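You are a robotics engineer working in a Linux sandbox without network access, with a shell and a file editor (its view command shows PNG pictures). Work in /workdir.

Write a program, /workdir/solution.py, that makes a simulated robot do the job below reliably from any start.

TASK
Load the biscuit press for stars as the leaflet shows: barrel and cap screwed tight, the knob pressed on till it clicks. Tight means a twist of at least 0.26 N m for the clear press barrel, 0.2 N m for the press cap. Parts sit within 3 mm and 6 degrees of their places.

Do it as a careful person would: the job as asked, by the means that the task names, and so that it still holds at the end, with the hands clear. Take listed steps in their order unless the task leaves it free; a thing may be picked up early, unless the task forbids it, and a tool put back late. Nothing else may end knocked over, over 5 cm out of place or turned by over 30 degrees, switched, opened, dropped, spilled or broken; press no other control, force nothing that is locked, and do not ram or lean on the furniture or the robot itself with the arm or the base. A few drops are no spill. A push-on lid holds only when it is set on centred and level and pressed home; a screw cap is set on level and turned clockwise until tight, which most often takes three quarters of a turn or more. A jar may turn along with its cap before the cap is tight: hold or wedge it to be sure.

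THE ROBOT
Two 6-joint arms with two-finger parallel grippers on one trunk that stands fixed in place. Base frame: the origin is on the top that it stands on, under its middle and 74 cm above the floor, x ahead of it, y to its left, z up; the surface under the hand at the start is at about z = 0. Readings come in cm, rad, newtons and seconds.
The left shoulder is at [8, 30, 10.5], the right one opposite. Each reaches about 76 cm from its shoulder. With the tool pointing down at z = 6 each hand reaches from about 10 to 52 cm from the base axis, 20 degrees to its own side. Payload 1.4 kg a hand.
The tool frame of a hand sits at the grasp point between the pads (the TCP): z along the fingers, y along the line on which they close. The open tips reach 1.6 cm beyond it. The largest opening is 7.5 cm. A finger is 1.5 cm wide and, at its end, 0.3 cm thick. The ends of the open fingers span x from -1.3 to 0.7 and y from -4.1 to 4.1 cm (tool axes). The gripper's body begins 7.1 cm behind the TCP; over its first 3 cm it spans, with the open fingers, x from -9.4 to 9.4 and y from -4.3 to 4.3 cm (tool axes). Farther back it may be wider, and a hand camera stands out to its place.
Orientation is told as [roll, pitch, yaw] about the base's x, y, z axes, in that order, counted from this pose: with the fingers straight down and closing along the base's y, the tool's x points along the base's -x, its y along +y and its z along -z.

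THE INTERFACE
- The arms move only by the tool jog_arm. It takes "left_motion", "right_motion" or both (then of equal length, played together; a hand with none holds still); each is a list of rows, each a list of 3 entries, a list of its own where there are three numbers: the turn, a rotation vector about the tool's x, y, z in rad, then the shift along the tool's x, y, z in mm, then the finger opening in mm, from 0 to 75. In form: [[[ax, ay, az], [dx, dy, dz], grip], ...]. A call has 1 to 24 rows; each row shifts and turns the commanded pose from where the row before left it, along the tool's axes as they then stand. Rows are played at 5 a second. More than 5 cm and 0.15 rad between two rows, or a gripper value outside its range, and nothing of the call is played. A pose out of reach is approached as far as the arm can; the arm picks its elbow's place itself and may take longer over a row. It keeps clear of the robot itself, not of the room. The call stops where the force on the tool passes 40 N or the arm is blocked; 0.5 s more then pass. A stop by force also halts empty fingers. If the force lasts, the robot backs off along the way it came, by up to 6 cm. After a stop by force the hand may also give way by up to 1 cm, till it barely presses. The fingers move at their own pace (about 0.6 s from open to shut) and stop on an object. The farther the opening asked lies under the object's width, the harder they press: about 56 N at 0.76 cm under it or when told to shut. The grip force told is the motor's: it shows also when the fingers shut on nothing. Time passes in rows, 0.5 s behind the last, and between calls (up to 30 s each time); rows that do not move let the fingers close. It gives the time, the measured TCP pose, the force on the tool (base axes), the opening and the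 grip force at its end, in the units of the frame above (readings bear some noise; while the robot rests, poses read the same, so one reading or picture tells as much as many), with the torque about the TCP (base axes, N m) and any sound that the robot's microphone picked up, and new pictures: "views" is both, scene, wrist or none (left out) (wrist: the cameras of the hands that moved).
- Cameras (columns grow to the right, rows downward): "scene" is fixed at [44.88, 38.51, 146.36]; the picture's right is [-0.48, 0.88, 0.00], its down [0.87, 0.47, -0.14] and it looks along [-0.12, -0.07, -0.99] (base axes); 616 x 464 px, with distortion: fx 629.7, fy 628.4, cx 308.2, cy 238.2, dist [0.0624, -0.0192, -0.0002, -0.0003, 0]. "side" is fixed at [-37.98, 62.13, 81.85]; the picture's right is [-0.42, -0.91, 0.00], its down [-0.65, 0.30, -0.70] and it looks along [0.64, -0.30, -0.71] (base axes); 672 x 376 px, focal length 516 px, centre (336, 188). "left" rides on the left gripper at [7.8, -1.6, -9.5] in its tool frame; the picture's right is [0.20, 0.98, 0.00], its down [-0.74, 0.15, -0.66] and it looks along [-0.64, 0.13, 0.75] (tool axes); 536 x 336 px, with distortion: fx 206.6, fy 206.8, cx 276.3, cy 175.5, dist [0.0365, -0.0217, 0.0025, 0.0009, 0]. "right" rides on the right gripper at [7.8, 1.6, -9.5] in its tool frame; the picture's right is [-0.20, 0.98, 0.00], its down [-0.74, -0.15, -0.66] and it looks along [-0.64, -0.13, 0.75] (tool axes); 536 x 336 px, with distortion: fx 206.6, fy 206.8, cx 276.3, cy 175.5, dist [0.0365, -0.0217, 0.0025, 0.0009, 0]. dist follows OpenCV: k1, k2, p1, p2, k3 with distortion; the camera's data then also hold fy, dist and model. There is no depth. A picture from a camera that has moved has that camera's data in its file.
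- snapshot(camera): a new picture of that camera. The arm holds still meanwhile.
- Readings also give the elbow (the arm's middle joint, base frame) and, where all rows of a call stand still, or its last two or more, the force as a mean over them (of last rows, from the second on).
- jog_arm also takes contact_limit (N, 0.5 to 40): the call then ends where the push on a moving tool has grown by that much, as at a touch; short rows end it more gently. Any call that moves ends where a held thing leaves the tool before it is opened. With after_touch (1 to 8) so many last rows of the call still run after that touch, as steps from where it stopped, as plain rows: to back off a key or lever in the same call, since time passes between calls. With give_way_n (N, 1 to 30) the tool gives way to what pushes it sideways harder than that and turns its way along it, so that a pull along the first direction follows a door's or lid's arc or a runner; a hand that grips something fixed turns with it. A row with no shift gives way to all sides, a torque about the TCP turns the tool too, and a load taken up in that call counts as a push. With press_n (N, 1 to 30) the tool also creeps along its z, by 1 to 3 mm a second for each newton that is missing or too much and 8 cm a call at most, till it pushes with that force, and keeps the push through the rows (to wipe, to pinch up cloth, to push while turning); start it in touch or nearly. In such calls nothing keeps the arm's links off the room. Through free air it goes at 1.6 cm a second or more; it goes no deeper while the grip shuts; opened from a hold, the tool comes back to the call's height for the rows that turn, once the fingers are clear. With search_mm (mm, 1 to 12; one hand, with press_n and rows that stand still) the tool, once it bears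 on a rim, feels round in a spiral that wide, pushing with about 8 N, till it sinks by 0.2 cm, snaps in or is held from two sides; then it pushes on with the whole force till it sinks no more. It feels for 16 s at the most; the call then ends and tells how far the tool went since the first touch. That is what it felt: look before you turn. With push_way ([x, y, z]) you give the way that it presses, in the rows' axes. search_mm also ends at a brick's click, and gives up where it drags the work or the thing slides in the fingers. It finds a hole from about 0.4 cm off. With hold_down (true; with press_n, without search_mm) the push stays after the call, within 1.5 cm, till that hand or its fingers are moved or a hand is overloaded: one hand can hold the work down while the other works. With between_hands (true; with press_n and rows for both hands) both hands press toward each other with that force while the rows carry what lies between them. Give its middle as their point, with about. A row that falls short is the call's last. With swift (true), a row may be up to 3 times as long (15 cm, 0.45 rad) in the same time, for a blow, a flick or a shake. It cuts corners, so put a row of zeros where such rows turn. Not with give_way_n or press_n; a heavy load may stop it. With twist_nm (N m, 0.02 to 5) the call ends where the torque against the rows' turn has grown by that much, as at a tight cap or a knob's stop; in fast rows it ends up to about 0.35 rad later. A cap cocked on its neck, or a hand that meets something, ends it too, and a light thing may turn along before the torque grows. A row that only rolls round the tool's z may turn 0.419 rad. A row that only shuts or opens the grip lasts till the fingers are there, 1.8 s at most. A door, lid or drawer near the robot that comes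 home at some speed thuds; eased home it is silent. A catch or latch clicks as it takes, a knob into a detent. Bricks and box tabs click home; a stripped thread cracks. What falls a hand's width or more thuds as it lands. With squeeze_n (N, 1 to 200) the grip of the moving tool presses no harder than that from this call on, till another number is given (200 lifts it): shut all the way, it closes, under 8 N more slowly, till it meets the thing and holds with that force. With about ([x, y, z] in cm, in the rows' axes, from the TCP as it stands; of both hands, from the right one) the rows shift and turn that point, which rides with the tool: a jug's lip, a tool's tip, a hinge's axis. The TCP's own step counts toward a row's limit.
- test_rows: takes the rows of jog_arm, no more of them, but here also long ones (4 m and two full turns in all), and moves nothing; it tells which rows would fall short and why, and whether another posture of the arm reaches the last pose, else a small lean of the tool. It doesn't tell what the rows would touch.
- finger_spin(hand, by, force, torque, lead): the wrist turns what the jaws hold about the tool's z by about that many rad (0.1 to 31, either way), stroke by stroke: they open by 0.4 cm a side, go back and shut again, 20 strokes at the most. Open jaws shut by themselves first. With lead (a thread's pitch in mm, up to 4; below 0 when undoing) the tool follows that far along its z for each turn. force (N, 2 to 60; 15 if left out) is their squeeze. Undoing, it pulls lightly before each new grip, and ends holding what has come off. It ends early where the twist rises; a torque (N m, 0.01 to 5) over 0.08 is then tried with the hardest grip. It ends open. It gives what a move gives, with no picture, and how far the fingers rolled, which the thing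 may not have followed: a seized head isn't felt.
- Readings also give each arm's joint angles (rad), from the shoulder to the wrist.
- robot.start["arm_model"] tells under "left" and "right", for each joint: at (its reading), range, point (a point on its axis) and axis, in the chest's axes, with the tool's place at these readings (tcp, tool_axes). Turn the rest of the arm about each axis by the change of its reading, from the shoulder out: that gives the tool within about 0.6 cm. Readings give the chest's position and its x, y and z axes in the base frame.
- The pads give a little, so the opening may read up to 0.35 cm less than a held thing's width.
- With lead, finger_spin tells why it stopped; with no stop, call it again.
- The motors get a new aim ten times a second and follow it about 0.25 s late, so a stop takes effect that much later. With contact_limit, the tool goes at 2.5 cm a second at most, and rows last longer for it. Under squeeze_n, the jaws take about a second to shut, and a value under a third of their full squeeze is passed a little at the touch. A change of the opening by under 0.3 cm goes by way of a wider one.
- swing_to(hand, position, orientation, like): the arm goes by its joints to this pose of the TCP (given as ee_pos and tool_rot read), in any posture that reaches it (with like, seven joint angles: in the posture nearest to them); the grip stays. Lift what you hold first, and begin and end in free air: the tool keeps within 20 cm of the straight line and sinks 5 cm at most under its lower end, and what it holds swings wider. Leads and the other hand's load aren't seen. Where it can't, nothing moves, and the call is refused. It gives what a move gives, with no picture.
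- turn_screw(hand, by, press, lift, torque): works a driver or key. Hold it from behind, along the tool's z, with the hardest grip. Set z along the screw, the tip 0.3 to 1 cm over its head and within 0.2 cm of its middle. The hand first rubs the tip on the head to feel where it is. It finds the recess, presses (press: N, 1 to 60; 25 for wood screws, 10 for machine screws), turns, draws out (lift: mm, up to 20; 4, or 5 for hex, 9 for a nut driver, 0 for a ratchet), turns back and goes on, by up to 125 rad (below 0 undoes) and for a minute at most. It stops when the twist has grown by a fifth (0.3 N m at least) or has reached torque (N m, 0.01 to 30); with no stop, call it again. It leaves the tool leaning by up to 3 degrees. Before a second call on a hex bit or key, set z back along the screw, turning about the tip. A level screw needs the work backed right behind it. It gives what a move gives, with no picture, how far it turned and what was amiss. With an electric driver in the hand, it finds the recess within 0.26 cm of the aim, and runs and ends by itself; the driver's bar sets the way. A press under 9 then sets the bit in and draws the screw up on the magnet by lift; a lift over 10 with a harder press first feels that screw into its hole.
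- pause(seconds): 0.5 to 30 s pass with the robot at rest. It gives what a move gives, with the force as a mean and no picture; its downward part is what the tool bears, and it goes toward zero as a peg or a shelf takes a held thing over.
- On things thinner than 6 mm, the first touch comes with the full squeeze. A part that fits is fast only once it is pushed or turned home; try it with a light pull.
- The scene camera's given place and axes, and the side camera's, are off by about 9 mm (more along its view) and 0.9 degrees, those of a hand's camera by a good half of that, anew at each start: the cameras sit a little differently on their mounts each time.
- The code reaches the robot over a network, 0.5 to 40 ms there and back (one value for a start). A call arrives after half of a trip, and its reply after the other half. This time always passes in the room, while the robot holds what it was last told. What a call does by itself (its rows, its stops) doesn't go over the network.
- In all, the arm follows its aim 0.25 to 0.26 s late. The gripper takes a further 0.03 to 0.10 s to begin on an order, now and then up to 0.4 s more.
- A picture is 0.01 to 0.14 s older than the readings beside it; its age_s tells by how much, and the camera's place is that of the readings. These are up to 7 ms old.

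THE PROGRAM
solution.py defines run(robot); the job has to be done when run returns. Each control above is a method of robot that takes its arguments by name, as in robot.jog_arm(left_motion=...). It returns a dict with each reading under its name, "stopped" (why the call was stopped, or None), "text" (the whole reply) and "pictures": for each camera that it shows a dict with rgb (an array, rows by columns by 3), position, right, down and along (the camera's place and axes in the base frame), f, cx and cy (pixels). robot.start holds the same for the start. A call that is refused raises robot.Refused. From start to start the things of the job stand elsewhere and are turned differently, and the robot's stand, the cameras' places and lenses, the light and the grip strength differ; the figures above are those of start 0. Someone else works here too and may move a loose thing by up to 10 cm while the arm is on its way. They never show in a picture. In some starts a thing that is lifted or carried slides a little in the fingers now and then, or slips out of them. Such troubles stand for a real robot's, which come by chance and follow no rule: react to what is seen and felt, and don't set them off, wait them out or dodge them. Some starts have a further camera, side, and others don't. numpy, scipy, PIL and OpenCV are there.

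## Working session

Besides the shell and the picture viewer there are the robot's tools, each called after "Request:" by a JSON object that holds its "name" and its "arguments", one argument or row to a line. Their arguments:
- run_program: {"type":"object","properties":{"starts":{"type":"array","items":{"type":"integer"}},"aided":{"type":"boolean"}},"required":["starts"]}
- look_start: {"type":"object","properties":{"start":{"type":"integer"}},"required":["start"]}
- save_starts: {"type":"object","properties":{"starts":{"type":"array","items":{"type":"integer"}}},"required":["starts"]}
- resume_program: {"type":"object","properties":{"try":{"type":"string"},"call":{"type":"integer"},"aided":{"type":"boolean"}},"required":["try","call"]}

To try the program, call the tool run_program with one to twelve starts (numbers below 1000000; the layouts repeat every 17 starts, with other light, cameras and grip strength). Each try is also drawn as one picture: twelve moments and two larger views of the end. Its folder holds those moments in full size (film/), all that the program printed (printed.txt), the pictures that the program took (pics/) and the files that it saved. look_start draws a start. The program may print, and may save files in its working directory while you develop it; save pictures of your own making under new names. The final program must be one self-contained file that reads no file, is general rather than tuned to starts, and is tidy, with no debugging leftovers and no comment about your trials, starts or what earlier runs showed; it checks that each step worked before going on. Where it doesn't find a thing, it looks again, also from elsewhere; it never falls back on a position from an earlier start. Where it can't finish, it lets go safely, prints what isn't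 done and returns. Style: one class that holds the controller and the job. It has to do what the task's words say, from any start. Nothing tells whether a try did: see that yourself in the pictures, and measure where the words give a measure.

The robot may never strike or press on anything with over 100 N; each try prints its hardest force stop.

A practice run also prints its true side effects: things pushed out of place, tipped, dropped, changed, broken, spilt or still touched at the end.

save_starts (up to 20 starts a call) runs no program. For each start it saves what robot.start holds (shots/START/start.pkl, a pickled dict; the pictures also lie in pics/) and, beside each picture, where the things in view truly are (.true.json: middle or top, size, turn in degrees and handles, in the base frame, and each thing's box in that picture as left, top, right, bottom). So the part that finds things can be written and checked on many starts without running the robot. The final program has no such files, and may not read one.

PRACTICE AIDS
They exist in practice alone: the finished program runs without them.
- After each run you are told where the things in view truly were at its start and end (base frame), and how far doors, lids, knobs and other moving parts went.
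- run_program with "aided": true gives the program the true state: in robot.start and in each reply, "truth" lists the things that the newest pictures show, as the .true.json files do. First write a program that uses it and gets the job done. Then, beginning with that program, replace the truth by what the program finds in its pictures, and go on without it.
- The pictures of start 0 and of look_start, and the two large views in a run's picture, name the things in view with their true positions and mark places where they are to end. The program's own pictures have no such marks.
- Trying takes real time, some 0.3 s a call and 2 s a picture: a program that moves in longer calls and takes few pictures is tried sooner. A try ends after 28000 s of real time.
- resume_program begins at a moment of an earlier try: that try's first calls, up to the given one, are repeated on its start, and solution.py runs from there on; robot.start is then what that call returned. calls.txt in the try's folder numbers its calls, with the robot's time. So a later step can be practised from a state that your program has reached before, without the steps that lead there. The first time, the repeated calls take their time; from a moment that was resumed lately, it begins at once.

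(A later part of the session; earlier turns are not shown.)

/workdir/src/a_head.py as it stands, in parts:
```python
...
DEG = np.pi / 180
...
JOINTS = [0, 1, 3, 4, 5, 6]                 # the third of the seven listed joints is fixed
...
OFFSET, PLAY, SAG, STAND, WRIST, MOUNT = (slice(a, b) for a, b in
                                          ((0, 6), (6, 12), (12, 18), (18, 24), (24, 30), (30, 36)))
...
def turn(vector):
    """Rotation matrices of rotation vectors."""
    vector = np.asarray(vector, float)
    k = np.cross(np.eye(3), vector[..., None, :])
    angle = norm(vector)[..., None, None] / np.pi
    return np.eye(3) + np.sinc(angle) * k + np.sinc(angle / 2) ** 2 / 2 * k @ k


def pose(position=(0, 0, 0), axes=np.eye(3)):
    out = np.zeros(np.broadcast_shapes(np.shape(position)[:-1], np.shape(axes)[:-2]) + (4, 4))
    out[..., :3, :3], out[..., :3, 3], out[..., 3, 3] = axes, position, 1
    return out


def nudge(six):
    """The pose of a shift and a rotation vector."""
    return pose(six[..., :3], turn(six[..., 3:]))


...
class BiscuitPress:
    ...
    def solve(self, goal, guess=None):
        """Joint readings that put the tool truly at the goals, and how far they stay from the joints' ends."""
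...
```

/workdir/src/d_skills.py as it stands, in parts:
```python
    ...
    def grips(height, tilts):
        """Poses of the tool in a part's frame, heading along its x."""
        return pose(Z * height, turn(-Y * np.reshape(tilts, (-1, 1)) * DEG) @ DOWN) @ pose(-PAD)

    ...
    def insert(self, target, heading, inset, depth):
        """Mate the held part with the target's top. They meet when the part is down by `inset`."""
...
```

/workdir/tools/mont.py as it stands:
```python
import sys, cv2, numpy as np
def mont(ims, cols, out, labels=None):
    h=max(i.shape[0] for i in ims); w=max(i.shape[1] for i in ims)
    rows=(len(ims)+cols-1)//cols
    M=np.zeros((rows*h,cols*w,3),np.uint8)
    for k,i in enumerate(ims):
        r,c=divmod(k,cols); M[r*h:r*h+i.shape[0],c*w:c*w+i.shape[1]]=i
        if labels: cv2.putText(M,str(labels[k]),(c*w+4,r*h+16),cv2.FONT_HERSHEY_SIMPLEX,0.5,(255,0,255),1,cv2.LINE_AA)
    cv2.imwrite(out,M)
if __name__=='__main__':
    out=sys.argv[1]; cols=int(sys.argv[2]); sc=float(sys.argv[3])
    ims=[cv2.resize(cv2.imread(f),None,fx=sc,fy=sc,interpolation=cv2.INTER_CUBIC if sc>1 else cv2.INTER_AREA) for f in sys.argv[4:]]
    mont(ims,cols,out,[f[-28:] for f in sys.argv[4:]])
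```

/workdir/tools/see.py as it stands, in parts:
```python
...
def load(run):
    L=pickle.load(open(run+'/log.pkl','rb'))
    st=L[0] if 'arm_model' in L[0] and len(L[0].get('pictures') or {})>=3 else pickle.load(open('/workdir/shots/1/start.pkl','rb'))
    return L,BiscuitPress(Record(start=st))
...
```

```bash
cd /workdir; cat src/b_vision.py
```

```text
    # ------------------------------------------------------------------ the parts

    @staticmethod
    def make_part(name, slot):
        """Sample a part's section: its rims, its sides, its skin and a map of where it is solid."""
        colour, sections = PARTS[name]
        radius, height = (max(corner[k] for section in sections for corner in section) for k in (0, 1))
        solid = np.zeros((int(height * 50) + 10, int(radius * 50) + 10), np.uint8)
        rims, sides, skin, drums = [], [], [], []
        for section in sections:
            corners = np.array([corner[:2] for corner in section], float)
            along = np.roll(corners, -1, 0) - corners
            normals = unit(along)[:, ::-1] * [1, -1]
            filled = np.where(corners[:, :1] == 0, corners - [0.1, 0], corners)
            cv2.fillPoly(solid, [np.int32(np.round((filled * 50 + 4) * 16))], 1, shift=4)
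            for i, corner in enumerate(corners):
                count = max(20, int(corner[0] * 28)) if corner[0] else 0
                rims += [(*corner, (k + 0.5) * 2 * np.pi / count, *normals[i - 1], *normals[i], len(section[i]) == 2)
                         for k in range(count)]
                if along[i, 1] > 0 and corner[0] > 0:
                    drums.append((max(corner[0], corner[0] + along[i, 0]), corner[1], corner[1] + along[i, 1]))
                count = int(norm(along[i]) / 0.22)
                for k in range(count):
                    r, z = corner + along[i] * (k + 0.5) / count
                    if r and len(section) + i > 2:
                        sides.append((r, z, *normals[i]))
                        skin += [(r, z, (len(skin) + j) * 2.4, *normals[i]) for j in range(int(r * 6))]
        skin = np.array(skin)[np.linspace(0, len(skin) - 1, 120).astype(int)]
        first = len(ARM_SPREAD) + 6 * slot
        return Record(name=name, colour=colour, radius=radius, height=height, rims=np.array(rims).T,
                      sides=np.array(sides).T, skin=skin.T, solid=cv2.erode(solid, np.ones((3, 3))) > 0,
                      drums=drums, slot=slice(first, first + 6), rest=None, parent=None, turns=0)

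    def known(self):
        return [part for part in self.parts.values() if part.rest is not None]

    def where(self, part, joints=None, state=None):
        """A part's pose: z along its axis, the origin in the middle of its lower end."""
        state = self.state if state is None else state
        return self.frame_of(part.parent, joints, state) @ nudge(state[..., part.slot]) @ part.rest

    def middle(self, part):
        return apply(self.where(part), Z[None] * part.height / 2)[0]

    def top(self, part):
        return apply(self.where(part), Z[None] * part.height)[0]

    def frame_of(self, parent, joints=None, state=None):
        if parent == 'hand':
            return self.tool(joints, state)
        return self.where(self.parts[parent], joints, state) if parent else np.eye(4)

    def assume(self, part, local, spread, parent=None, pivot=None):
        """Take a part to be at a pose in its parent's frame, give or take a shift and a turn about the pivot."""
        pivot = local[:3, 3] if pivot is None else np.array(pivot, float)
        part.parent, part.rest = parent, pose(-pivot) @ local
        self.state[part.slot] = [*pivot, 0, 0, 0]
        self.covariance[part.slot] = self.covariance[:, part.slot] = 0
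        self.doubt(part, spread)

    def doubt(self, part, spread):
        self.covariance[part.slot, part.slot] += np.diag(np.square(spread))

    @staticmethod
    def blocks(part, points, eye):
        """Whether the part lies on the way from each point to the eye, all in the part's frame."""
        ways, middle, size = unit(eye - points), Z * part.height / 2, np.hypot(part.radius, part.height / 2)
        nearest = ((middle - points) * ways).sum(1)
        close = (norm(points + nearest[:, None] * ways - middle) < size) & (nearest > -size)
        steps = np.maximum(nearest[close, None] - size, 0.07) + np.arange(0, 2 * size, 0.1)
        trail = points[close, None] + steps[..., None] * ways[close, None]
        cells = np.int32(np.stack([trail[..., 2], np.hypot(trail[..., 0], trail[..., 1])], -1) * 50 + 4.5)
        cells = np.clip(cells, 0, np.array(part.solid.shape) - 1)
        close[close] = part.solid[cells[..., 0], cells[..., 1]].any(1)
        return close

    def outline(self, part, eye):
        """Points on the part's edges, their directions, and points on its skin, as seen from the eye."""
        out, bearing = np.hypot(eye[0], eye[1]), np.arctan2(eye[1], eye[0])

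        def faces(r, z, angle, nr, nz):
            return nr * (out * np.cos(angle) - r) + nz * (eye[2] - z) > 0

        r, z, angle = part.rims[:3]
        before, after = faces(r, z, angle, *part.rims[3:5]), faces(r, z, angle, *part.rims[5:7])
        shown = (before != after) | (before & (part.rims[7] > 0))
        points = [revolve(r, z, bearing + angle)[shown]]
        along = [revolve(1, 0, bearing + angle + np.pi / 2)[shown]]
        r, z, nr, nz = part.sides
        cosine = (nr * r + nz * (z - eye[2])) / (nr * out + 1e-9)
        shown = np.abs(cosine) < 1
        for side in (1, -1):
            angle = bearing + side * np.arccos(cosine[shown])
            points.append(revolve(r[shown], z[shown], angle))
            along.append(revolve(-nz[shown], nr[shown], angle))
        r, z, angle = part.skin[:3]
        skin = revolve(r, z, bearing + angle)[faces(*part.skin)]
        points, along = np.vstack(points), np.vstack(along)
        shown = ~self.blocks(part, points, eye)
        return points[shown], along[shown], skin[~self.blocks(part, skin, eye)]

    # ------------------------------------------------------------------ pictures

    def project(self, points):
        """Pixels of points in the camera's frame."""
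        flat = points[..., :2] / np.maximum(points[..., 2:], 0.1)
        r2 = np.minimum(flat[..., :1] ** 2 + flat[..., 1:] ** 2, 3)
        k1, k2, p1, p2, k3 = self.distortion
        gain = 1 + r2 * (k1 + r2 * (k2 + r2 * k3)) + 2 * np.clip(flat @ [p2, p1], -1, 1)[..., None]
        return (flat * gain + r2 * [p2, p1]) * self.focal + self.centre

    def develop(self, picture):
        """Prepare a picture of the hand camera: its colours, and the direction of its edges, sharp and blurred."""
        image = cv2.GaussianBlur(picture['rgb'].astype(np.float32), (0, 0), 0.7)
        dx, dy = (cv2.Sobel(image, -1, k, 1 - k, scale=0.125) for k in (1, 0))
        xx, xy, yy = (dx * dx).sum(2), (dx * dy).sum(2), (dy * dy).sum(2)
        grain = np.dstack([xx - yy, 2 * xy]) / (xx + yy + 40)[..., None]
        crest = (xx + yy) / (cv2.dilate(xx + yy, np.ones((3, 3))) + 1e-3)
        view = Record(joints=self.joints, width=self.width, image=image, grain=grain * np.minimum(1.25 * crest, 1)[..., None],
                      soft=cv2.GaussianBlur(grain, (0, 0), 2) * 1.5)
        self.mask_hand(view)
        return view

    def mask_hand(self, view):
        """Mark the pixels that the hand leaves free."""
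        free = np.zeros(view.image.shape[:2], np.uint8)
        free[2:, 2:-2] = 1
        seen = inverse(self.mount @ nudge(self.state[MOUNT]))
        for side in (1, -1):
            corners = self.project(apply(seen, (np.array(FINGER_BULK) + Y * view.width / 2) * [1, side, 1]))
            cv2.fillConvexPoly(free, cv2.convexHull(np.int32(np.round(corners))), 0)
        free[int(self.project(apply(seen, np.array([[0.7, 0, -5.6]])))[0, 1]):] = 0
        view.free = cv2.erode(free, np.ones((5, 5))) > 0

    @staticmethod
    def unmasked(view, pixels):
        cells = np.int32(np.clip(pixels + 0.5, 0, np.array(view.free.shape[::-1]) - 1))
        return view.free[cells[..., 1], cells[..., 0]]

    def sight(self, part, seen, view, others=()):
        """What a view should show of a part whose pose in the camera's frame is `seen`, in that frame."""
        points, along, skin = self.outline(part, inverse(seen)[:3, 3])
        stride = max(1, int(norm(seen[:3, 3]) / 18), len(points) // 200)
        points, along, skin = apply(seen, points[::stride]), along[::stride] @ seen[:3, :3].T, apply(seen, skin)
        both = np.vstack([points, skin])
        shown = self.unmasked(view, self.project(both))
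        for other, placed in others:
            if other is not part and shown.any():
                back = inverse(placed)
                shown[shown] = ~self.blocks(other, apply(back, both[shown]), back[:3, 3])
        shown, skin = shown[:len(points)], skin[shown[len(points):]]
        return Record(points=points[shown], normals=self.normals(points[shown], along[shown]), skin=skin, colour=part.colour,
                      share=shown.mean() if shown.sum() >= 8 else 0, middle=apply(seen, Z[None] * part.height / 2)[0])

    def normals(self, points, along):
        return unit(self.project(points + 0.01 * along) - self.project(points))[:, ::-1] * [1, -1]

    def finger_sight(self, view, seen):
        """The same for the fingers, given the tool's pose in the camera's frame."""
        points = np.vstack([np.linspace(a, b, count) for a, b, count in FINGER_EDGES]) + Y * view.width / 2
        along = np.vstack([[np.subtract(b, a)] * count for a, b, count in FINGER_EDGES])
        points = apply(seen, np.vstack([points, points * [1, -1, 1]]))
        along = np.vstack([along, along * [1, -1, 1]]) @ seen[:3, :3].T
        return Record(points=points, normals=self.normals(points, along), skin=points[:0], share=1, middle=seen[:3, 3])

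    @staticmethod
    def coloured(values, colour):
        """How well pixel values fit a colour, from 0 to 1."""
        r, g, b = np.moveaxis(values + 8, -1, 0)
        margin = {'red': lambda: (r - np.maximum(g, b)) / r - 0.15,
                  'yellow': lambda: np.minimum((g - b) / r - 0.06, np.minimum(g / r - 0.55, 1.08 - g / r)),
                  'green': lambda: np.minimum((g - r) / g - 0.12, (g - b) / g - 0.03),
                  'blue': lambda: np.minimum((b - r) / b - 0.18, (b - g) / b - 0.05),
                  'black': lambda: (150 - values.max(-1)) / 400,
                  'white': lambda: np.minimum(np.minimum(r, b) / 255 - 0.35, 0.3 - np.abs(r - b) / r),
                  'clear': lambda: np.minimum(g / 255 - 0.15, 0.4 - np.abs(r - b) / r)}[colour]()
        return np.clip(margin / 0.08, 0, 1)

    def evidence(self, view, sight, moves, soft=False):
        """How well a view bears out a sight, from 0 to 1, for each of some small moves about its middle."""
        def pixels(points, most):
            points = points[::1 + len(points) // most]
            return self.project(points + moves[:, None, :3] + np.cross(moves[:, None, 3:], points - sight.middle))

        nx, ny = sight.normals[::1 + len(sight.points) // 70].T
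        grain = sample(view.soft if soft else view.grain, pixels(sight.points, 70))
        score = np.maximum((grain[..., 0] * (nx * nx - ny * ny) + grain[..., 1] * 2 * nx * ny).mean(1), 0)
        if len(sight.skin) > 3:
            score = score * self.coloured(sample(view.image, pixels(sight.skin, 24)), sight.colour).mean(1)
        return score

    def lock_on(self, view, sight, covariance):
        """The likeliest move of a sight within its uncertainty, and the evidence for it."""
        values, vectors = np.linalg.eigh(covariance + np.diag([0.04] * 3 + [0] * 3) ** 2)
        root = vectors * np.sqrt(np.maximum(values, 0))
        shift = self.project(sight.points + root.T[:, None, :3] + np.cross(root.T[:, None, 3:], sight.points - sight.middle))
        blur = np.sqrt((norm(shift - self.project(sight.points)) ** 2).mean(1)) + 1e-6
        random, best, reach = np.random.default_rng(0), np.zeros((1, 6)), 1.5 * blur.max()
        while True:
            count = int(np.clip(30 * reach ** 2, 60, 2000))
            tries = best[np.arange(count) % len(best)] + random.normal(size=(count, 6)) * np.minimum(1.5, reach / blur)
            tries = np.vstack([best, tries])
            score = self.evidence(view, sight, tries @ root.T, soft=reach > 2.5)
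            order = np.argsort(0.006 * (tries ** 2).sum(1) - score)
            if reach < 0.7:
                return root @ tries[order[0]], score[order[0]]
            best, reach = tries[order[:5]], min(reach / 2, 3)

    @staticmethod
    def find_edges(view, pixels, normals, reach):
        """Along each normal: how far off the likeliest edge is, and its contrast (above 0 if it brightens)."""
        steps = np.arange(-reach - 0.75, reach + 0.8, 0.25)
        lines = pixels[:, None] + steps[:, None] * normals[:, None]
        profile = sum(sample(view.image, lines + k * normals[:, None, ::-1] * [1, -1]) for k in (-1, 0, 1)) / 3
        slope = profile[:, 4:] - profile[:, :-4]
        contrast, steps = norm(slope), steps[2:-2]
        peaks = (contrast[:, 1:-1] >= contrast[:, :-2]) & (contrast[:, 1:-1] > contrast[:, 2:])
        merit = peaks * np.sqrt(contrast[:, 1:-1]) * np.exp(-(steps[1:-1] / reach) ** 2)
        row, at = np.arange(len(pixels)), merit.argmax(1) + 1
        a, b, c = contrast[row, at - 1], contrast[row, at], contrast[row, at + 1]
        offset = steps[at] + 0.125 * (a - c) / np.minimum(a - 2 * b + c, -1e-3)
        found = merit.max(1) > 0
        return offset * found, b * np.sign(slope[row, at].sum(1)) * found

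    # ------------------------------------------------------------------ the filter

    def predict(self, view, state, name):
        """The sight of a part, or of the fingers, and how it moves with the state."""
        states = state + 1e-5 * np.eye(len(state) + 1, len(state), -1)
        back, part = inverse(self.camera(view.joints, states)), self.parts.get(name)
        if part:
            seen = back @ self.where(part, view.joints, states)
            others = [(other, back[0] @ self.where(other, view.joints, state)) for other in self.known()]
            squeezed = view.width / (2 * part.radius) if part is self.held and name == 'dough' else 1
            sight = self.sight(part, seen[0] * [1, squeezed, 1, 1], view, others)
        else:
            seen = back @ self.tool(view.joints, states)
            sight = self.finger_sight(view, seen[0])
        seen = seen @ pose(apply(inverse(seen[0]), sight.middle[None])[0])
        sight.rates = change(seen[0], seen[1:]).T / 1e-5
        return sight

    def measure(self, view, sight, reach, move):
        """The information matrix and vector that the edges near a moved sight give about a change of the state."""
        arms = sight.points - sight.middle
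        points = sight.points + move[:3] + np.cross(move[3:], arms)
        pixels = self.project(points)
        offset, contrast = self.find_edges(view, pixels, sight.normals, reach)
        pull = np.stack([((self.project(points + 1e-3 * e) - pixels) * sight.normals).sum(1) for e in (X, Y, Z)], 1) / 1e-3
        rows = np.c_[pull, np.cross(arms, pull), np.sign(contrast)]     # the last column: bright sides bloom
        weight = contrast ** 2 / (contrast ** 2 + 150) / (1 + (offset / (0.4 * reach)) ** 2) / 0.7 ** 2
        weight *= min(1, 120 / (weight.sum() + 1e-9))
        h, g = rows.T @ (rows * weight[:, None]), rows.T @ (weight * (offset + rows[:, :6] @ move))
        bloom = h[:6, 6] / (h[6, 6] + 1 / 0.25 ** 2)
        return sight.rates.T @ (h[:6, :6] - np.outer(bloom, h[6, :6])) @ sight.rates, sight.rates.T @ (g[:6] - bloom * g[6])

    def fuse(self, matrix, vector, around):
        """The state and covariance after a measurement that was taken around another state."""
        covariance = np.linalg.solve(np.eye(len(around)) + self.covariance @ matrix, self.covariance)
        covariance = (covariance + covariance.T) / 2
        return self.state + covariance @ (vector + matrix @ (around - self.state)), covariance

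    def drift(self, moved):
        """The play in the joints changes as they move."""
        keep = np.ones(len(self.state))
        keep[PLAY] = np.exp(-np.abs(moved) / 0.03 - norm(moved) / 0.5)
        self.state[PLAY] -= self.lash
        self.state, self.covariance = self.state * keep, self.covariance * np.outer(keep, keep)
        self.covariance[PLAY, PLAY] += np.diag((1 - keep[PLAY] ** 2) * ARM_SPREAD[PLAY] ** 2)
        self.lash = np.clip(self.lash - moved, -LASH, LASH)
        self.state[PLAY] += self.lash

    def root(self, part):
        """The part that a part moves with."""
        return self.parts.get(part.parent, part)

    def jump(self, part):
        """How far a part may slide in the fingers, or be pushed on the table, between two pictures."""
        return SLIDING if part.parent == 'hand' else 0.5 * STANDING + [0, 0, 0, 0, 0, 0.1 * (part.rest[2, 2] < 0.9)]

    def notice(self, view, name):
        """The evidence for a part in view. Its place is doubted if it is near and fits much better a little way off."""
        sight, part = self.predict(view, self.state, name), self.parts.get(name)
        if sight.share < 0.2:
            return None
        usual = sight.rates @ self.covariance @ sight.rates.T
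        here = self.lock_on(view, sight, usual)[1]
        if not part or sight.share < 0.3 or norm(sight.middle) > 24 or (part.height < 1 and part.parent == 'foot'):
            return here
        part = self.root(part)
        rates = sight.rates[:, part.slot] * self.jump(part)
        there = self.lock_on(view, sight, usual + rates @ rates.T)[1]
        if there < max(SURE, here + 0.2):
            return here
        self.doubt(part, self.jump(part))
        self.note(f'JUMP {name} {here:.2f} {there:.2f}')
        return there

    def match(self, view, name):
        """Update the filter by a part, or the fingers, if a view bears it out. Returns the evidence."""
        state, covariance, sight = self.state, self.covariance, self.predict(view, self.state, name)
        move, score = self.lock_on(view, sight, sight.rates @ covariance @ sight.rates.T) if sight.share else (None, 0)
        for reach in (2.5, 2, 1.5):
            if score > SEEN and sight.share:
                state, covariance = self.fuse(*self.measure(view, sight, reach, move), state)
                sight, move = self.predict(view, state, name), np.zeros(6)
        self.state, self.covariance = state, covariance
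        return score

    def track(self, view, names):
        """Match all that is in a view. The plainest come first, as each match narrows the search for the next."""
        scores = {name: score for name in names if (score := self.notice(view, name)) is not None}
        view.shown = {name: self.match(view, name) for name in sorted(scores, key=scores.get, reverse=True)}
        self.mask_hand(view)

    # ------------------------------------------------------------------ searching the pictures

    def lying(self, part):
        """A part's pose on its side, with all that is mounted on it: its top towards x, its middle over the origin."""
        rims = [part.rims[:2]] + [other.rims[:2] + [[0], [SEATS[other.name]]] for other in self.known()
                                  if other.parent == part.name]
        tilts, (r, z) = np.arange(55, 125, 0.25) * DEG, np.hstack(rims)[..., None]
        lowest = r * np.sin(tilts) - (z - part.height / 2) * np.cos(tilts)
        stable = (lowest.max(0) + (z.max() - part.height) / 2 * np.cos(tilts)).argmin()
        return pose(Z * lowest[:, stable].max(), turn(Y * tilts[stable])) @ pose(-Z * part.height / 2)

    @staticmethod
    def worth(sight):
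        """How much a sight counts: less where it is far off or partly hidden."""
        return min(1, sight.share + 0.2) * min(1, (30 / norm(sight.middle)) ** 0.5)

    def scan(self, part, attitude, views, area):
        """For each place of the table's grid: how much the views suggest that the part is there in an attitude."""
        offsets = (TABLE[:CELL, :CELL] - TABLE[:CELL, :CELL].mean((0, 1))).reshape(-1, 3)
        cells = np.argwhere(area.reshape(len(area) // CELL, CELL, -1, CELL).any((1, 3))) * CELL
        placed = pose(TABLE[cells[:, 0], cells[:, 1]] - offsets[0]) @ attitude
        total = np.zeros(area.shape)
        for view in views:
            back = inverse(self.camera(view.joints))
            moves = np.c_[offsets @ back[:3, :3].T, 0 * offsets]
            middles = apply(back @ placed, Z[None] * part.height / 2) + moves[:, :3]
            shown = self.unmasked(view, self.project(middles)) & (middles[..., 2] > 4) & (norm(middles) < FAR)
            scores, worths = np.zeros((2, *area.shape), np.float32)
            for k in np.flatnonzero(shown.any(1)):
                sight, (i, j) = self.sight(part, back @ placed[k], view), cells[k]
                if sight.share > 0.3:
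                    scores[i:i + CELL, j:j + CELL].flat = self.evidence(view, sight, moves, soft=True)
                    worths[i:i + CELL, j:j + CELL].flat = self.worth(sight) * shown[k]
            total += worths * (0.7 * cv2.dilate(scores, np.ones((3, 3))) + 0.3 * scores - 0.22)
        return total * area

    def suppose(self, part, local, spread, views, parent=None):
        """How well the views bear out that a part is near a pose, and what would follow from it."""
        before = self.state, self.covariance, part.rest, part.parent
        self.state, self.covariance = self.state.copy(), self.covariance.copy()
        self.assume(part, local, spread, parent, apply(local, Z[None] * part.height / 2)[0])
        sights = [(self.predict(view, self.state, part.name), view) for view in views]
        sights = [(self.worth(sight) ** 3, view) for sight, view in sights if sight.share > 0.3 and norm(sight.middle) < FAR]
        total = np.array([0, 0.1])
        for worth, view in sorted(sights, key=lambda pair: -pair[0])[:5]:
            self.drift(np.full(6, 0.5))
            score = self.match(view, part.name)
            self.doubt(part, np.multiply(spread, 0.5 * (score < SURE)))
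            total += worth * np.array([score, 1])
        self.drift(np.full(6, 0.5))
        find = Record(score=total[0] / total[1], place=self.middle(part), belief=(self.state, self.covariance, part.rest, parent))
        self.state, self.covariance, part.rest, part.parent = before
        return find

    def candidates(self, part, attitudes, views, area):
        """The likeliest finds of a part in some attitudes. What lies on its side is tried both ways round."""
        maps, finds = np.array([self.scan(part, attitude, views, area) for attitude in attitudes]), []
        least = 0.02
        for _ in range(6):
            if maps.max() > least:
                k, i, j = np.unravel_index(maps.argmax(), maps.shape)
                for attitude in attitudes[k % 12::12]:
                    spread = [0.8, 0.8, 0.02, 0, 0, 0.12 * (attitude[2, 2] < 0.9)]
                    finds.append(self.suppose(part, pose(TABLE[i, j]) @ attitude, spread, views))
                least = max(least, 0.4 * maps.max() * (finds[-1].score > SEEN))
                maps[:, norm(TABLE - TABLE[i, j]) < 2] = 0
        return finds

    def search(self, part, views, around=(0, 0, 0), within=99):
        """The best find of a part in the views: upright, in its seat or else lying."""
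        near = (np.abs(norm(TABLE - self.base) - 39) < 31) & (norm(TABLE - np.multiply(around, [1, 1, 0])) < within)
        for other in self.known():
            if other is not part and other.parent is None:
                near &= self.to_part(other, TABLE + 0.2 * Z + self.where(other)[2, 3] * Z) > 0.7 * part.radius
        table = near & (self.to_room(TABLE + 0.5 * Z) > 0)
        finds = [Record(score=0)]
        if part.height < 1:
            finds += self.candidates(part, [pose(Z * REST)], views, table if self.rest is None else near & ~table)
        if part.height > 1 or self.rest is not None:
            finds += self.candidates(part, [pose()], views, table)
        if part.name in SEATS and part is self.busy:
            spread = [0.15, 0.15, 0.4, 0.2, 0.2, 0] if part.height < 1 else [0.1, 0.1, 0.4, 0.02, 0.02, 0]
            finds.append(self.suppose(part, pose(Z * (SEATS[part.name] + 0.3)), spread, views, 'foot'))
        if part.height > 1 and max(find.score for find in finds) < SURE:
            finds += self.candidates(part, pose(axes=turn(np.arange(0, 360, 15)[:, None] * DEG * Z)) @ self.lying(part), views, table)
        return max(finds, key=lambda find: find.score)

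    def find_leaflet(self, views):
        """Fit the leaflet's lower edge and sides. It leans back on the right of the parts, facing them."""
        edges = np.linspace([(-21, 0, 0), (-21, 0, 0), (21, 0, 0)], [(21, 0, 0), (-21, 0, 24), (21, 0, 24)], 14, axis=1)
        random, spread = np.random.default_rng(0), np.array([20, 10, 20 * DEG])
        tries = [38, -2, 0] + random.uniform(-1, 1, (12000, 3)) * spread
        for size in (0.06, 0.04, 0.02, 0.01, 0.005):
            frames = pose(tries * [1, 1, 0], turn(tries[:, 2:] * Z) @ turn(X * 35.5 * DEG))
            scores = np.zeros(len(tries))
            for view in views:
                points = apply(inverse(self.camera(view.joints)) @ frames, edges.reshape(-1, 3)).reshape(-1, *edges.shape)
                pixels = self.project(points)
                dx, dy = np.moveaxis(unit(np.gradient(pixels, axis=2)), -1, 0)
                grain = sample(view.soft, pixels)
                shown = self.unmasked(view, pixels) & (points[..., 2] > 5)
                scores += (shown * (grain[..., 0] * (dy * dy - dx * dx) - grain[..., 1] * 2 * dx * dy)).sum((1, 2))
            best = tries[np.argsort(-scores)[:int(800 * size)]]
            tries = np.vstack([best, best[np.arange(1000) % len(best)] + random.normal(size=(1000, 3)) * size * spread])
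        self.leaflet = frames[scores.argmax()]

    def find_rest(self):
        """The rest lies under the row of discs."""
        row = np.array([self.middle(part) * [1, 1, 0] for part in self.known() if part.height < 1])
        along = np.linalg.svd(row - row.mean(0))[2][0]
        self.rest = pose(row.mean(0), turn(Z * np.arctan2(along[1], along[0])))
```

```bash
cd /workdir; ls tools; cat tools/fake.py; cat tools/fnd.py; cat par.sh; cat res.sh expr.py; nproc
```

```text
ba.py
cam.py
cover.py
dev.py
errm.py
fake.py
fing.py
fit.py
fnd.py
fric.py
kin.py
lay.py
meet.py
mont.py
off1.py
pnp.py
q.py
r7.sh
see.py
sheet.py
shim.py
stiff.py
tw.py
xs.py
# kinematic stand-in for the robot: checks planning only
import sys,os,glob,json,pickle
exec(open('/workdir/solution.py').read())
def things(s):
    T={}
    for f in glob.glob(f'/workdir/shots/{s}/pics/*.true.json'):
        for t in json.load(open(f))['things']: T[t['name']]=t
    return list(T.values())
class Fake:
    class Refused(Exception): pass
    def __init__(s,n,truth=None):
        s.start=pickle.load(open(f'/workdir/shots/{n}/start.pkl','rb')); s.start['truth']=truth or things(n); s.start.setdefault('stopped',None); s.start.setdefault('text','')
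        s.A={k:Record(B=BiscuitPress(s,k),w=7.5) for k in ('left','right')}; s.t=0; s.calls=0; s.pics=0
        for a in s.A.values(): a.q=a.B.joints; a.T=a.B.reading(a.q)
    def reply(s,text='',pic=False):
        o={'stopped':None,'text':text,'time_s':s.t,'pictures':{'left':None} if pic else {}}
        for k,a in s.A.items(): o.update({k+'_joint angles':np.insert(a.q,2,0),k+'_grip_width':a.w,k+'_ft_force':np.zeros(3),k+'_wrist_torque':np.zeros(3),k+'_ee_pos':a.T[:3,3],k+'_grasp_force':0})
        return o
    def jog_arm(s,left_motion=None,right_motion=None,views=None,**kw):
        rows=left_motion or right_motion; a=s.A['left' if left_motion else 'right']
        assert 1<=len(rows)<=24; text=''; s.calls+=1; s.pics+=bool(views)
        for r,d,g in rows:
            assert norm(np.array(r))<=0.15 and norm(np.array(d))<=50 and 0<=g<=75,(r,d,g)
            a.T=a.T@pose(np.array(d)/10,turn(r)); q,room=a.B.solve(a.T,a.q); s.t+=.2
            if room<0: text='out of reach'; a.q=np.clip(q,*a.B.limits.T); a.T=a.B.reading(a.q); print('  short',room,q); break
            a.q=q
            if g: a.w=g/10
            elif 'squeeze_n' in kw:
                f=sys._getframe()
                while f.f_code.co_name not in('shut_on','regrip','hold'): f=f.f_back
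                v=f.f_locals; a.w=GRIPS[(v.get('handle') or v.get('part') or v['foot']).name][1]
        s.t+=.5; return s.reply(text,views)
    def snapshot(s,camera): s.pics+=1; return {'pictures':{'left':None}}
    def test_rows(s,left_motion): return {'text':'every row is in reach'}
class Blind(Dev):
    def look(s,reply=None):
        if s.side=='left': s.seed()
        v=Record(shown={n:Record(score=1,share=1,distance=10) for n in PARTS},joints=s.joints,matched=list(PARTS)); s.views=[v]; return v
    def say(s,*a):
        if VERB: print(*a)
    def checkpoint(s,tag): s.tag=tag
    def twist(s): s.tw=getattr(s,'tw',0)+0.1; return s.tw
VERB=False
if __name__=='__main__':
    os.chdir('/tmp'); FRICTION*=0; STIFFNESS=STIFFNESS*1e6
    for n in map(int,sys.argv[1:]):
        t0=time.time(); f=Fake(n); d=Blind(Logged(f))
        try: experiment(d); r='ok'
        except Failed as e: r=f'FAILED at {d.tag}: {e} '+str([x.name for x in traceback.extract_tb(e.__traceback__)][2:])
        print(n,f.calls,f.pics,round(f.t),round(time.time()-t0),d.where(d.parts['foot'])[:2,3],r,flush=True)
import sys,pickle,glob,time; sys.path.insert(0,'/workdir/tools')
from see import *
exec(open('/workdir/tools/shim.py').read().split('class Logged')[0])
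BiscuitPress.note=lambda *a:None
def replay(run,n=17):
    L,B=load(run); T={}; V=[]
    for o in L[:n]:
        if 'left_joint angles' in o: B.read(o)
        if 'snap' in o and o['snap']['side']=='left': B.look(o); V.append(B.view)
        for t in (o.get('truth') or []) if o.get('pictures') else []: T[NAMES.get(t['name'],t['name'])]=t
    B.surveying=False
    return L,B,T,V
if __name__=='__main__':
  for run in sys.argv[1:]:
    L,B,T,V=replay(run); t0=time.time(); out=run[-7:]
    for n in ('clover disc','ribbon disc','ring','star disc','foot','cap','dough','knob','barrel','sleeve','plunger'):
        p=B.parts[n]; t1=time.time(); f=B.search(p,V); B.believe(p,f,SURE)
        if n=='foot': B.find_leaflet(V)
        out+=f" {n[:3]} {f.score*100:2.0f} {norm(f.place-T[n]['centre']) if f.score else -1:.1f} {time.time()-t1:.0f}s"
    print(out,'max %.2f'%max(norm(B.middle(p)-T[p.name]['centre']) for p in B.known()),round(time.time()-t0),flush=True)
#!/bin/bash
# par.sh script args... : two at a time
s=$1; shift; printf '%s\n' "$@" | OMP_NUM_THREADS=1 OPENBLAS_NUM_THREADS=1 xargs -P2 -n1 python3 $s 2>&1
#!/bin/bash
# res.sh RUN STEP : go on from the checkpoint before a step
cat > /workdir/expr.py <<EOT
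SEED=${3:-True}
def experiment(d):
    d.restore('/workdir/runs/$1/ck_${2// /_}.pkl'); d.seeded=set(NAMES.values())|{'leaflet','disc rest'}; d.watch=['foot']; d.look()
    steps=d.steps(); steps=steps[[n for n,_ in steps].index('$2'):]
    for name,step in steps:
        if name in('cap','sleeve','knob'): d.watch=['foot','plunger']
        d.checkpoint(name); step(d.parts[name])
EOT
cd /workdir; ./build.sh expr.py; grep "== $2 after" runs/$1/dev.txt
SEED=False
def experiment(d):
    out=[]
    def shot():
        c=d.robot.snapshot(camera='side')['pictures']['side']; out.append((d.joints,c)); print(d.joints,d.reply['left_elbow'],d.reply['left_ee_pos'],[l for l in d.reply['text'].split('\n') if 'leant' in l or l.startswith('stopped')])
    shot()
    for q in ([0.456,0.8,0.7,0.6,1.6,0],[0.456,0.5,1.1,0.6,1.6,0],[0.25,0.5,1.1,0.6,1.6,0],[0.25,0.85,0.7,0.6,1.6,0],[0.25,1.07,0.38,0.7,1.6,0],[0.25,1.2,0.3,0.7,1.6,0]):
        d.play([q],2); shot()
    pickle.dump(out,open('o.pkl','wb'))
2
```

```bash
cd /workdir; cat tools/see.py | head -30; cat tools/q.py; grep -n -E "there|holding|twists|twisted|lifted" runs/024_start4/dev.txt | cut -c1-260 | head -20; cat tools/meet.py | head -60
```

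```text
# see.py RUN scale cols calls|all [x0,y0,x1,y1] [raw]: wrist pictures with the filter's overlay
import sys,pickle,glob; sys.path.insert(0,'/workdir/tools')
exec(''.join(open(f).read() for f in sorted(glob.glob('/workdir/src/[a-z]_*.py'))))
from mont import mont
def load(run):
    L=pickle.load(open(run+'/log.pkl','rb'))
    st=L[0] if 'arm_model' in L[0] and len(L[0].get('pictures') or {})>=3 else pickle.load(open('/workdir/shots/1/start.pkl','rb'))
    return L,BiscuitPress(Record(start=st))
def restore(B,o):
    s=o['snap']; B=B if s['side']=='left' else B.other; B.state=s['state'].copy(); B.joints=s['joints']; B.width=s['width']
    for p in B.parts.values(): p.rest,p.parent=s['parts'].get(p.name,(None,None))
    B.held=next((p for p in B.known() if p.parent=='hand'),None)
    v=B.develop(o['pictures'][s['side']]); v.matched=s['matched']; return B,v,o['pictures'][s['side']]['rgb']
def overlay(B,v,rgb,k,box,raw=False):
    x0,y0,x1,y1=box; im=cv2.resize(rgb[y0:y1,x0:x1,::-1],None,fx=k,fy=k,interpolation=cv2.INTER_CUBIC)
    if not raw:
      for n,s in [(p.name,B.predict(v,B.state,p.name)) for p in B.known()]:
        for u in B.project(s.points)-[x0,y0]: cv2.circle(im,tuple(np.round(((u+.5)*k-.5)*16).astype(int)),9,(0,200,0) if n in v.matched else (255,0,255),-1,cv2.LINE_AA,4)
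    return im
if __name__=='__main__':
    L,B=load(sys.argv[1]); k=float(sys.argv[2]); ok=[i for i,o in enumerate(L) if 'snap' in o and o['snap']['side'] in (o.get('pictures') or {})]
    a=sys.argv[4]; idx=ok if a=='all' else [i for i in ok if int(a.split('-')[0])<=i<=int(a.split('-')[1])] if '-' in a else [min(ok,key=lambda i:abs(i-int(x))) for x in a.split(',')]
    box=list(map(int,sys.argv[5].split(','))) if len(sys.argv)>5 else (0,0,536,336)
    mont([overlay(*restore(B,L[i]),k,box,len(sys.argv)>6) for i in idx],int(sys.argv[3]),'/workdir/out/m.png',idx)
# q.py RUN a b : joints and poses of calls a..b
import sys; sys.path.insert(0,'/workdir/tools')
from see import *
np.set_printoptions(precision=2,suppress=True,linewidth=220)
L,B=load(sys.argv[1])
for i in range(int(sys.argv[2]),min(len(L),int(sys.argv[3])+1)):
    o=L[i]
    if o['call']!='jog_arm': print(i,o['call']); continue
    side='left' if 'left_motion' in o['kw'] else 'right'; A=B if side=='left' else B.other
    if 'snap' in o and o['snap']['side'] in o['pictures']: restore(B,o)
    q=np.array(o[side+'_joint angles'])[JOINTS]; T=A.tool(q)
    ex=[l[:110] for l in o['text'].split('\n') if not l.startswith(('left','right','chest','time_s','pictures','truth','stops so far','hardest press'))]
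    print(i,side[0],q,T[:3,3].round(1),'t%.0f'%(np.arccos(-T[2,2])/DEG),'w',o[side+'_grip_width'],'n',len(o['kw'][side+'_motion']),'F',np.round(o[side+'_ft_force']),'P' if o.get('pictures') else '',ex or '')
50:[200] lifted F=[-1 1 -2] w=5.0 | barr [34.9 31.4 9.9] t1 d[0.01 0.10 0.08] t1.0 ev0.62 | foot [34.8 31.4 3.6] t1 d[-0.01 0.13 0.04] t1.0 ev0.60
51:[201] there F=[0 0 -3] w=5.0 | foot [29.3 17.9 22.4] t25 d[-0.04 0.03 0.05] t25.5 ev0.58
52:[206] holding F=[-0 -2 -1] w=5.88 R
53:[207] twists [] F=[0 1 -2] w=5.0
54:[210] twisted F=[0 1 -2] w=5.0 | foot [29.1 17.9 22.4] t25 d[-0.07 0.09 -0.01] t25.2 ev0.57
62:[239] lifted F=[-0 0 -3] w=5.06 | barr [23.6 11.8 10.0] t1 d[0.08 -0.03 0.11] t1.0 ev0.55 | foot [23.6 11.9 3.8] t1 d[0.04 -0.03 -0.01] t1.0 ev0.64
63:[240] there F=[-0 -0 -2] w=5.06 | foot [29.1 18.1 22.2] t25 d[-0.04 -0.00 0.09] t25.4 ev0.56
64:[245] holding F=[-0 -2 -1] w=5.91 R
65:[252] twists [0.14 0.31 0.37 0.44 0.52 0.69] F=[1 -2 -1] w=5.06
66:[255] twisted F=[1 -2 -1] w=5.06 | foot [29.0 18.5 21.9] t24 d[0.18 -0.45 0.50] t25.3 ev0.56
99:[424] lifted F=[-1 0 -4] w=5.78 | cap [23.7 12.7 15.3] t2 d[0.07 -0.04 0.05] t2.1 ev0.59 | foot [23.3 13.0 3.3] t2 d[0.15 -0.03 -0.01] t2.1 ev0.55
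100:[425] there F=[0 0 -5] w=5.78 | foot [28.8 18.7 21.4] t24 d[-0.07 0.04 0.00] t24.5 ev0.50
101:[430] holding F=[-1 -2 -1] w=5.87 R
102:[431] twists [] F=[1 1 -4] w=5.78
103:[434] twisted F=[1 1 -4] w=5.78 | foot [28.7 18.7 21.4] t24 d[-0.01 0.11 0.08] t24.5 ev0.48
112:[465] lifted F=[-0 0 -5] w=5.8 | cap [28.5 19.2 15.3] t3 d[0.05 -0.01 0.15] t2.3 ev0.63 | foot [28.0 19.4 3.3] t3 d[0.10 0.01 0.02] t2.3 ev0.60
113:[466] there F=[-1 -1 -4] w=5.8 | foot [28.5 18.6 21.7] t25 d[-0.00 -0.05 -0.03] t24.9 ev0.48
114:[471] holding F=[0 -1 0] w=5.84 R
115:[472] twists [] F=[-1 -0 -3] w=5.8
116:[475] twisted F=[-1 -0 -3] w=5.8 | foot [28.4 18.6 21.7] t24 d[-0.01 -0.01 0.00] t24.8 ev0.52
import sys,pickle,glob
exec(''.join(open(f).read() for f in sorted(glob.glob('/workdir/src/[a-z]_*.py'))))
np.set_printoptions(precision=2,suppress=True,linewidth=200)
st=pickle.load(open('/workdir/shots/1/start.pkl','rb'))
L=BiscuitPress(Record(start=st)); R=BiscuitPress(Record(start=st),'right')
LW=float(sys.argv[2]); CL=float(sys.argv[3])
def env(c,r):   # worst-case leaflet, clutter and pole
    n=np.array([0,0.807,0.59]); d1=(c-[0,7,0])@n; d2=c[...,2]-26.5
    top=np.hypot(c[...,1]+12.3,d2)
    g=np.where((d1>0)&(d2>0)&((c-[0,-12.3,26.5])@[0,-0.59,0.807]>0)&(c[...,1]>-12.3),top,np.maximum(d1,d2))
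    g=np.where(c[...,1]<-26,99,g)
    return (np.minimum(np.minimum(g,c[...,2]-CL+99*(np.abs(c[...,1])>26)),np.hypot(c[...,0],c[...,1])-3)-r).min(-1)
def frames(p):
    S=pose(p[...,:3],turn(np.concatenate([p[...,3:5],0*p[...,:1]],-1)*DEG))
    hl=S@pose(axes=turn(p[...,5:6]*DEG*Z)); hr=S@pose(axes=turn(p[...,6:7]*DEG*Z))
    return S,hl,hr@pose(Z*2.2,turn(-Y*p[...,7:8]*DEG)@DOWN)@pose(-PAD)
def rate(p,verbose=False):
    S,hl,tr=frames(p); out={}
    qr,rr=R.solve(tr); qb,rb=R.solve(tr@pose(-6*Z),qr); out['rroom']=np.minimum(rr,rb)*20
    cr,radr=R.spheres(qr,7.5); cb,_=R.spheres(qb,7.5); out['renv']=np.minimum(env(cr,radr),env(cb,radr))
    loc=apply(inverse(S),cr[:,2*len(FINGER_SPHERES):]); out['rstack']=(L.to_drum(loc,3,0,15)-radr[2*len(FINGER_SPHERES):]).min(-1)
    for tag,h,tilt,w in (('b',12.3,20,5.1),('c',13.6,21,6)):
        for a in (0.1,-0.5):
            ql,rl=L.solve(hl@pose(axes=turn(a*Z))@L.grips(h,[tilt])[0]); cl,radl=L.spheres(ql,w)
            out[f'{tag}{a}room']=rl*30; out[f'{tag}{a}env']=env(cl,radl)
            out[f'{tag}{a}hh']=(norm(cl[:,:,None]-cr[:,None])-radl[:,None]-radr).min((1,2))
    m=np.min(list(out.values()),0)
    if verbose: print({k:round(float(v[0]),1) for k,v in out.items()},qr[0],ql[0])
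    return np.minimum(m,2.5)*20-LW*norm(p[:,3:5])-0.5*p[:,2]-3*np.abs(qr[:,4]-np.pi/2)
if __name__=='__main__':
    rng=np.random.default_rng(int(sys.argv[1])); mu=np.array([26,12,21,-12,-8,-40,62,90.]); sd=np.array([5,4,3,8,8,20,12,6.])
    for it in range(22):
        P=mu+sd*rng.normal(size=(200,8)); s=rate(P); top=P[np.argsort(-s)[:20]]; mu=top.mean(0); sd=0.5*sd+0.6*top.std(0)
    print(mu,rate(mu[None],True))
```

```bash
cd /workdir; cat > /tmp/m1.py <<'E'
import sys; sys.path.insert(0,'/workdir/tools')
from see import *
np.set_printoptions(precision=2,suppress=True,linewidth=220)
L,B=load('runs/024_start4')
def show(meet,spins=np.arange(60,-121,-20)):
    print(meet)
    M=nudge(np.array([*meet[:3],meet[3]*DEG,meet[4]*DEG,0]))
    for h,t in ((12.3,16),(12.3,24),(13.7,18),(13.7,27)):
        g=M@pose(axes=turn(spins[:,None]*DEG*Z))@B.grips(h,t)[0]
        q,room=B.solve(g); print(h,t,'q4',q[:,3],'q5',q[:,4],'room',room)
    print(q[4])
show((30,17.3,21.5,-19,-19))
show((30,17.3,21.5,-24,-24))
show((33,17.3,21.5,-19,-19))
show((30,17.3,19.5,-19,-19))
for i in (201,425):
    o=L[i]; print(np.array(o['left_joint angles'])[JOINTS], o['snap']['state'][OFFSET]/DEG)
print(np.array(L[206]['right_joint angles'])[JOINTS])
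E
python3 /tmp/m1.py
```

```text
(30, 17.3, 21.5, -19, -19)
12.3 16 q4 [1.72 1.62 1.54 1.49 1.47 1.49 1.56 1.66 1.77 1.89] q5 [1.61 1.57 1.5  1.41 1.31 1.2  1.11 1.05 1.03 1.04] room [-0.18 -0.08 -0.    0.05  0.07  0.04 -0.02 -0.12 -0.24 -0.35]
12.3 24 q4 [1.73 1.57 1.43 1.34 1.31 1.35 1.46 1.64 1.84 2.02] q5 [1.83 1.79 1.67 1.5  1.3  1.1  0.94 0.85 0.83 0.88] room [-0.19 -0.03  0.11  0.2   0.23  0.19  0.07 -0.11 -0.31 -0.48]
13.7 18 q4 [1.78 1.67 1.57 1.51 1.5  1.53 1.61 1.73 1.87 2.  ] q5 [1.66 1.61 1.53 1.41 1.29 1.16 1.06 0.99 0.97 0.99] room [-0.24 -0.13 -0.04  0.02  0.04  0.01 -0.07 -0.19 -0.33 -0.47]
13.7 27 q4 [1.8  1.61 1.45 1.34 1.31 1.36 1.52 1.74 1.98 2.17] q5 [1.91 1.86 1.73 1.52 1.27 1.03 0.85 0.76 0.76 0.84] room [-0.27 -0.08  0.09  0.2   0.23  0.17  0.02 -0.21 -0.44 -0.63]
[ 0.16 -0.54  1.5   1.31  1.27  0.  ]
(30, 17.3, 21.5, -24, -24)
12.3 16 q4 [1.58 1.48 1.41 1.37 1.36 1.39 1.47 1.58 1.7  1.82] q5 [1.49 1.44 1.36 1.26 1.15 1.05 0.96 0.91 0.89 0.92] room [-0.04  0.05  0.12  0.17  0.18  0.14  0.07 -0.04 -0.17 -0.28]
12.3 24 q4 [1.57 1.42 1.29 1.22 1.2  1.27 1.42 1.63 1.84 1.99] q5 [1.74 1.68 1.54 1.34 1.11 0.91 0.76 0.69 0.7  0.78] room [-0.03  0.12  0.24  0.32  0.33  0.27  0.12 -0.09 -0.3  -0.46]
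13.7 18 q4 [1.63 1.52 1.44 1.39 1.39 1.44 1.54 1.68 1.83 1.95] q5 [1.52 1.46 1.37 1.24 1.11 0.98 0.88 0.83 0.82 0.87] room [-0.09  0.01  0.09  0.14  0.14  0.1  -0.   -0.14 -0.29 -0.42]
13.7 27 q4 [1.63 1.46 1.31 1.22 1.21 1.31 1.52 1.79 2.02 2.17] q5 [1.82 1.76 1.59 1.33 1.05 0.8  0.64 0.59 0.64 0.74] room [-0.1   0.08  0.23  0.32  0.32  0.23  0.02 -0.25 -0.49 -0.63]
[-0.06 -0.69  1.67  1.21  1.05 -0.07]
(33, 17.3, 21.5, -19, -19)
12.3 16 q4 [1.68 1.58 1.5  1.45 1.44 1.46 1.53 1.64 1.76 1.88] q5 [1.59 1.55 1.48 1.39 1.28 1.18 1.1  1.04 1.02 1.03] room [-0.15 -0.05  0.03  0.08  0.1   0.07  0.   -0.1  -0.22 -0.34]
12.3 24 q4 [1.68 1.51 1.37 1.29 1.26 1.3  1.42 1.61 1.82 2.01] q5 [1.8  1.74 1.63 1.46 1.27 1.08 0.93 0.85 0.83 0.88] room [-0.14  0.02  0.16  0.25  0.28  0.23  0.11 -0.07 -0.28 -0.47]
13.7 18 q4 [1.74 1.63 1.53 1.47 1.46 1.49 1.58 1.71 1.85 1.99] q5 [1.63 1.59 1.5  1.39 1.26 1.14 1.04 0.98 0.96 0.99] room [-0.21 -0.09  0.    0.06  0.08  0.04 -0.04 -0.17 -0.32 -0.46]
13.7 27 q4 [1.75 1.55 1.39 1.28 1.25 1.31 1.46 1.69 1.94 2.16] q5 [1.87 1.81 1.68 1.48 1.24 1.02 0.85 0.76 0.76 0.84] room [-0.21 -0.01  0.15  0.25  0.28  0.23  0.08 -0.16 -0.41 -0.62]
[ 0.12 -0.46  1.47  1.25  1.24 -0.02]
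(30, 17.3, 19.5, -19, -19)
12.3 16 q4 [1.63 1.54 1.46 1.41 1.39 1.41 1.48 1.57 1.69 1.8 ] q5 [1.61 1.57 1.5  1.41 1.31 1.2  1.11 1.05 1.03 1.04] room [-0.09  0.    0.08  0.13  0.14  0.12  0.06 -0.04 -0.15 -0.26]
12.3 24 q4 [1.64 1.49 1.35 1.26 1.24 1.28 1.39 1.56 1.76 1.93] q5 [1.83 1.79 1.67 1.5  1.3  1.1  0.94 0.85 0.83 0.88] room [-0.11  0.05  0.18  0.27  0.3   0.26  0.15 -0.03 -0.22 -0.39]
13.7 18 q4 [1.69 1.58 1.49 1.43 1.42 1.45 1.52 1.64 1.78 1.9 ] q5 [1.66 1.61 1.53 1.41 1.29 1.16 1.06 0.99 0.97 0.99] room [-0.15 -0.04  0.05  0.1   0.12  0.09  0.01 -0.11 -0.24 -0.37]
13.7 27 q4 [1.71 1.53 1.37 1.27 1.24 1.29 1.44 1.66 1.89 2.07] q5 [1.91 1.86 1.73 1.52 1.27 1.03 0.85 0.76 0.76 0.84] room [-0.18  0.    0.16  0.27  0.3   0.24  0.1  -0.12 -0.35 -0.53]
[ 0.16 -0.6   1.62  1.24  1.27  0.  ]
[ 0.2  -0.3   1.34  1.53  1.33  0.07] [-0.21  0.43  0.21 -4.44  0.07 -0.51]
[ 0.13 -0.34  1.33  1.56  1.29  0.04] [-0.36  0.43  0.13 -4.45  0.07 -0.59]
[ 1.14  0.19  1.67  0.11  1.58 -0.41]
```

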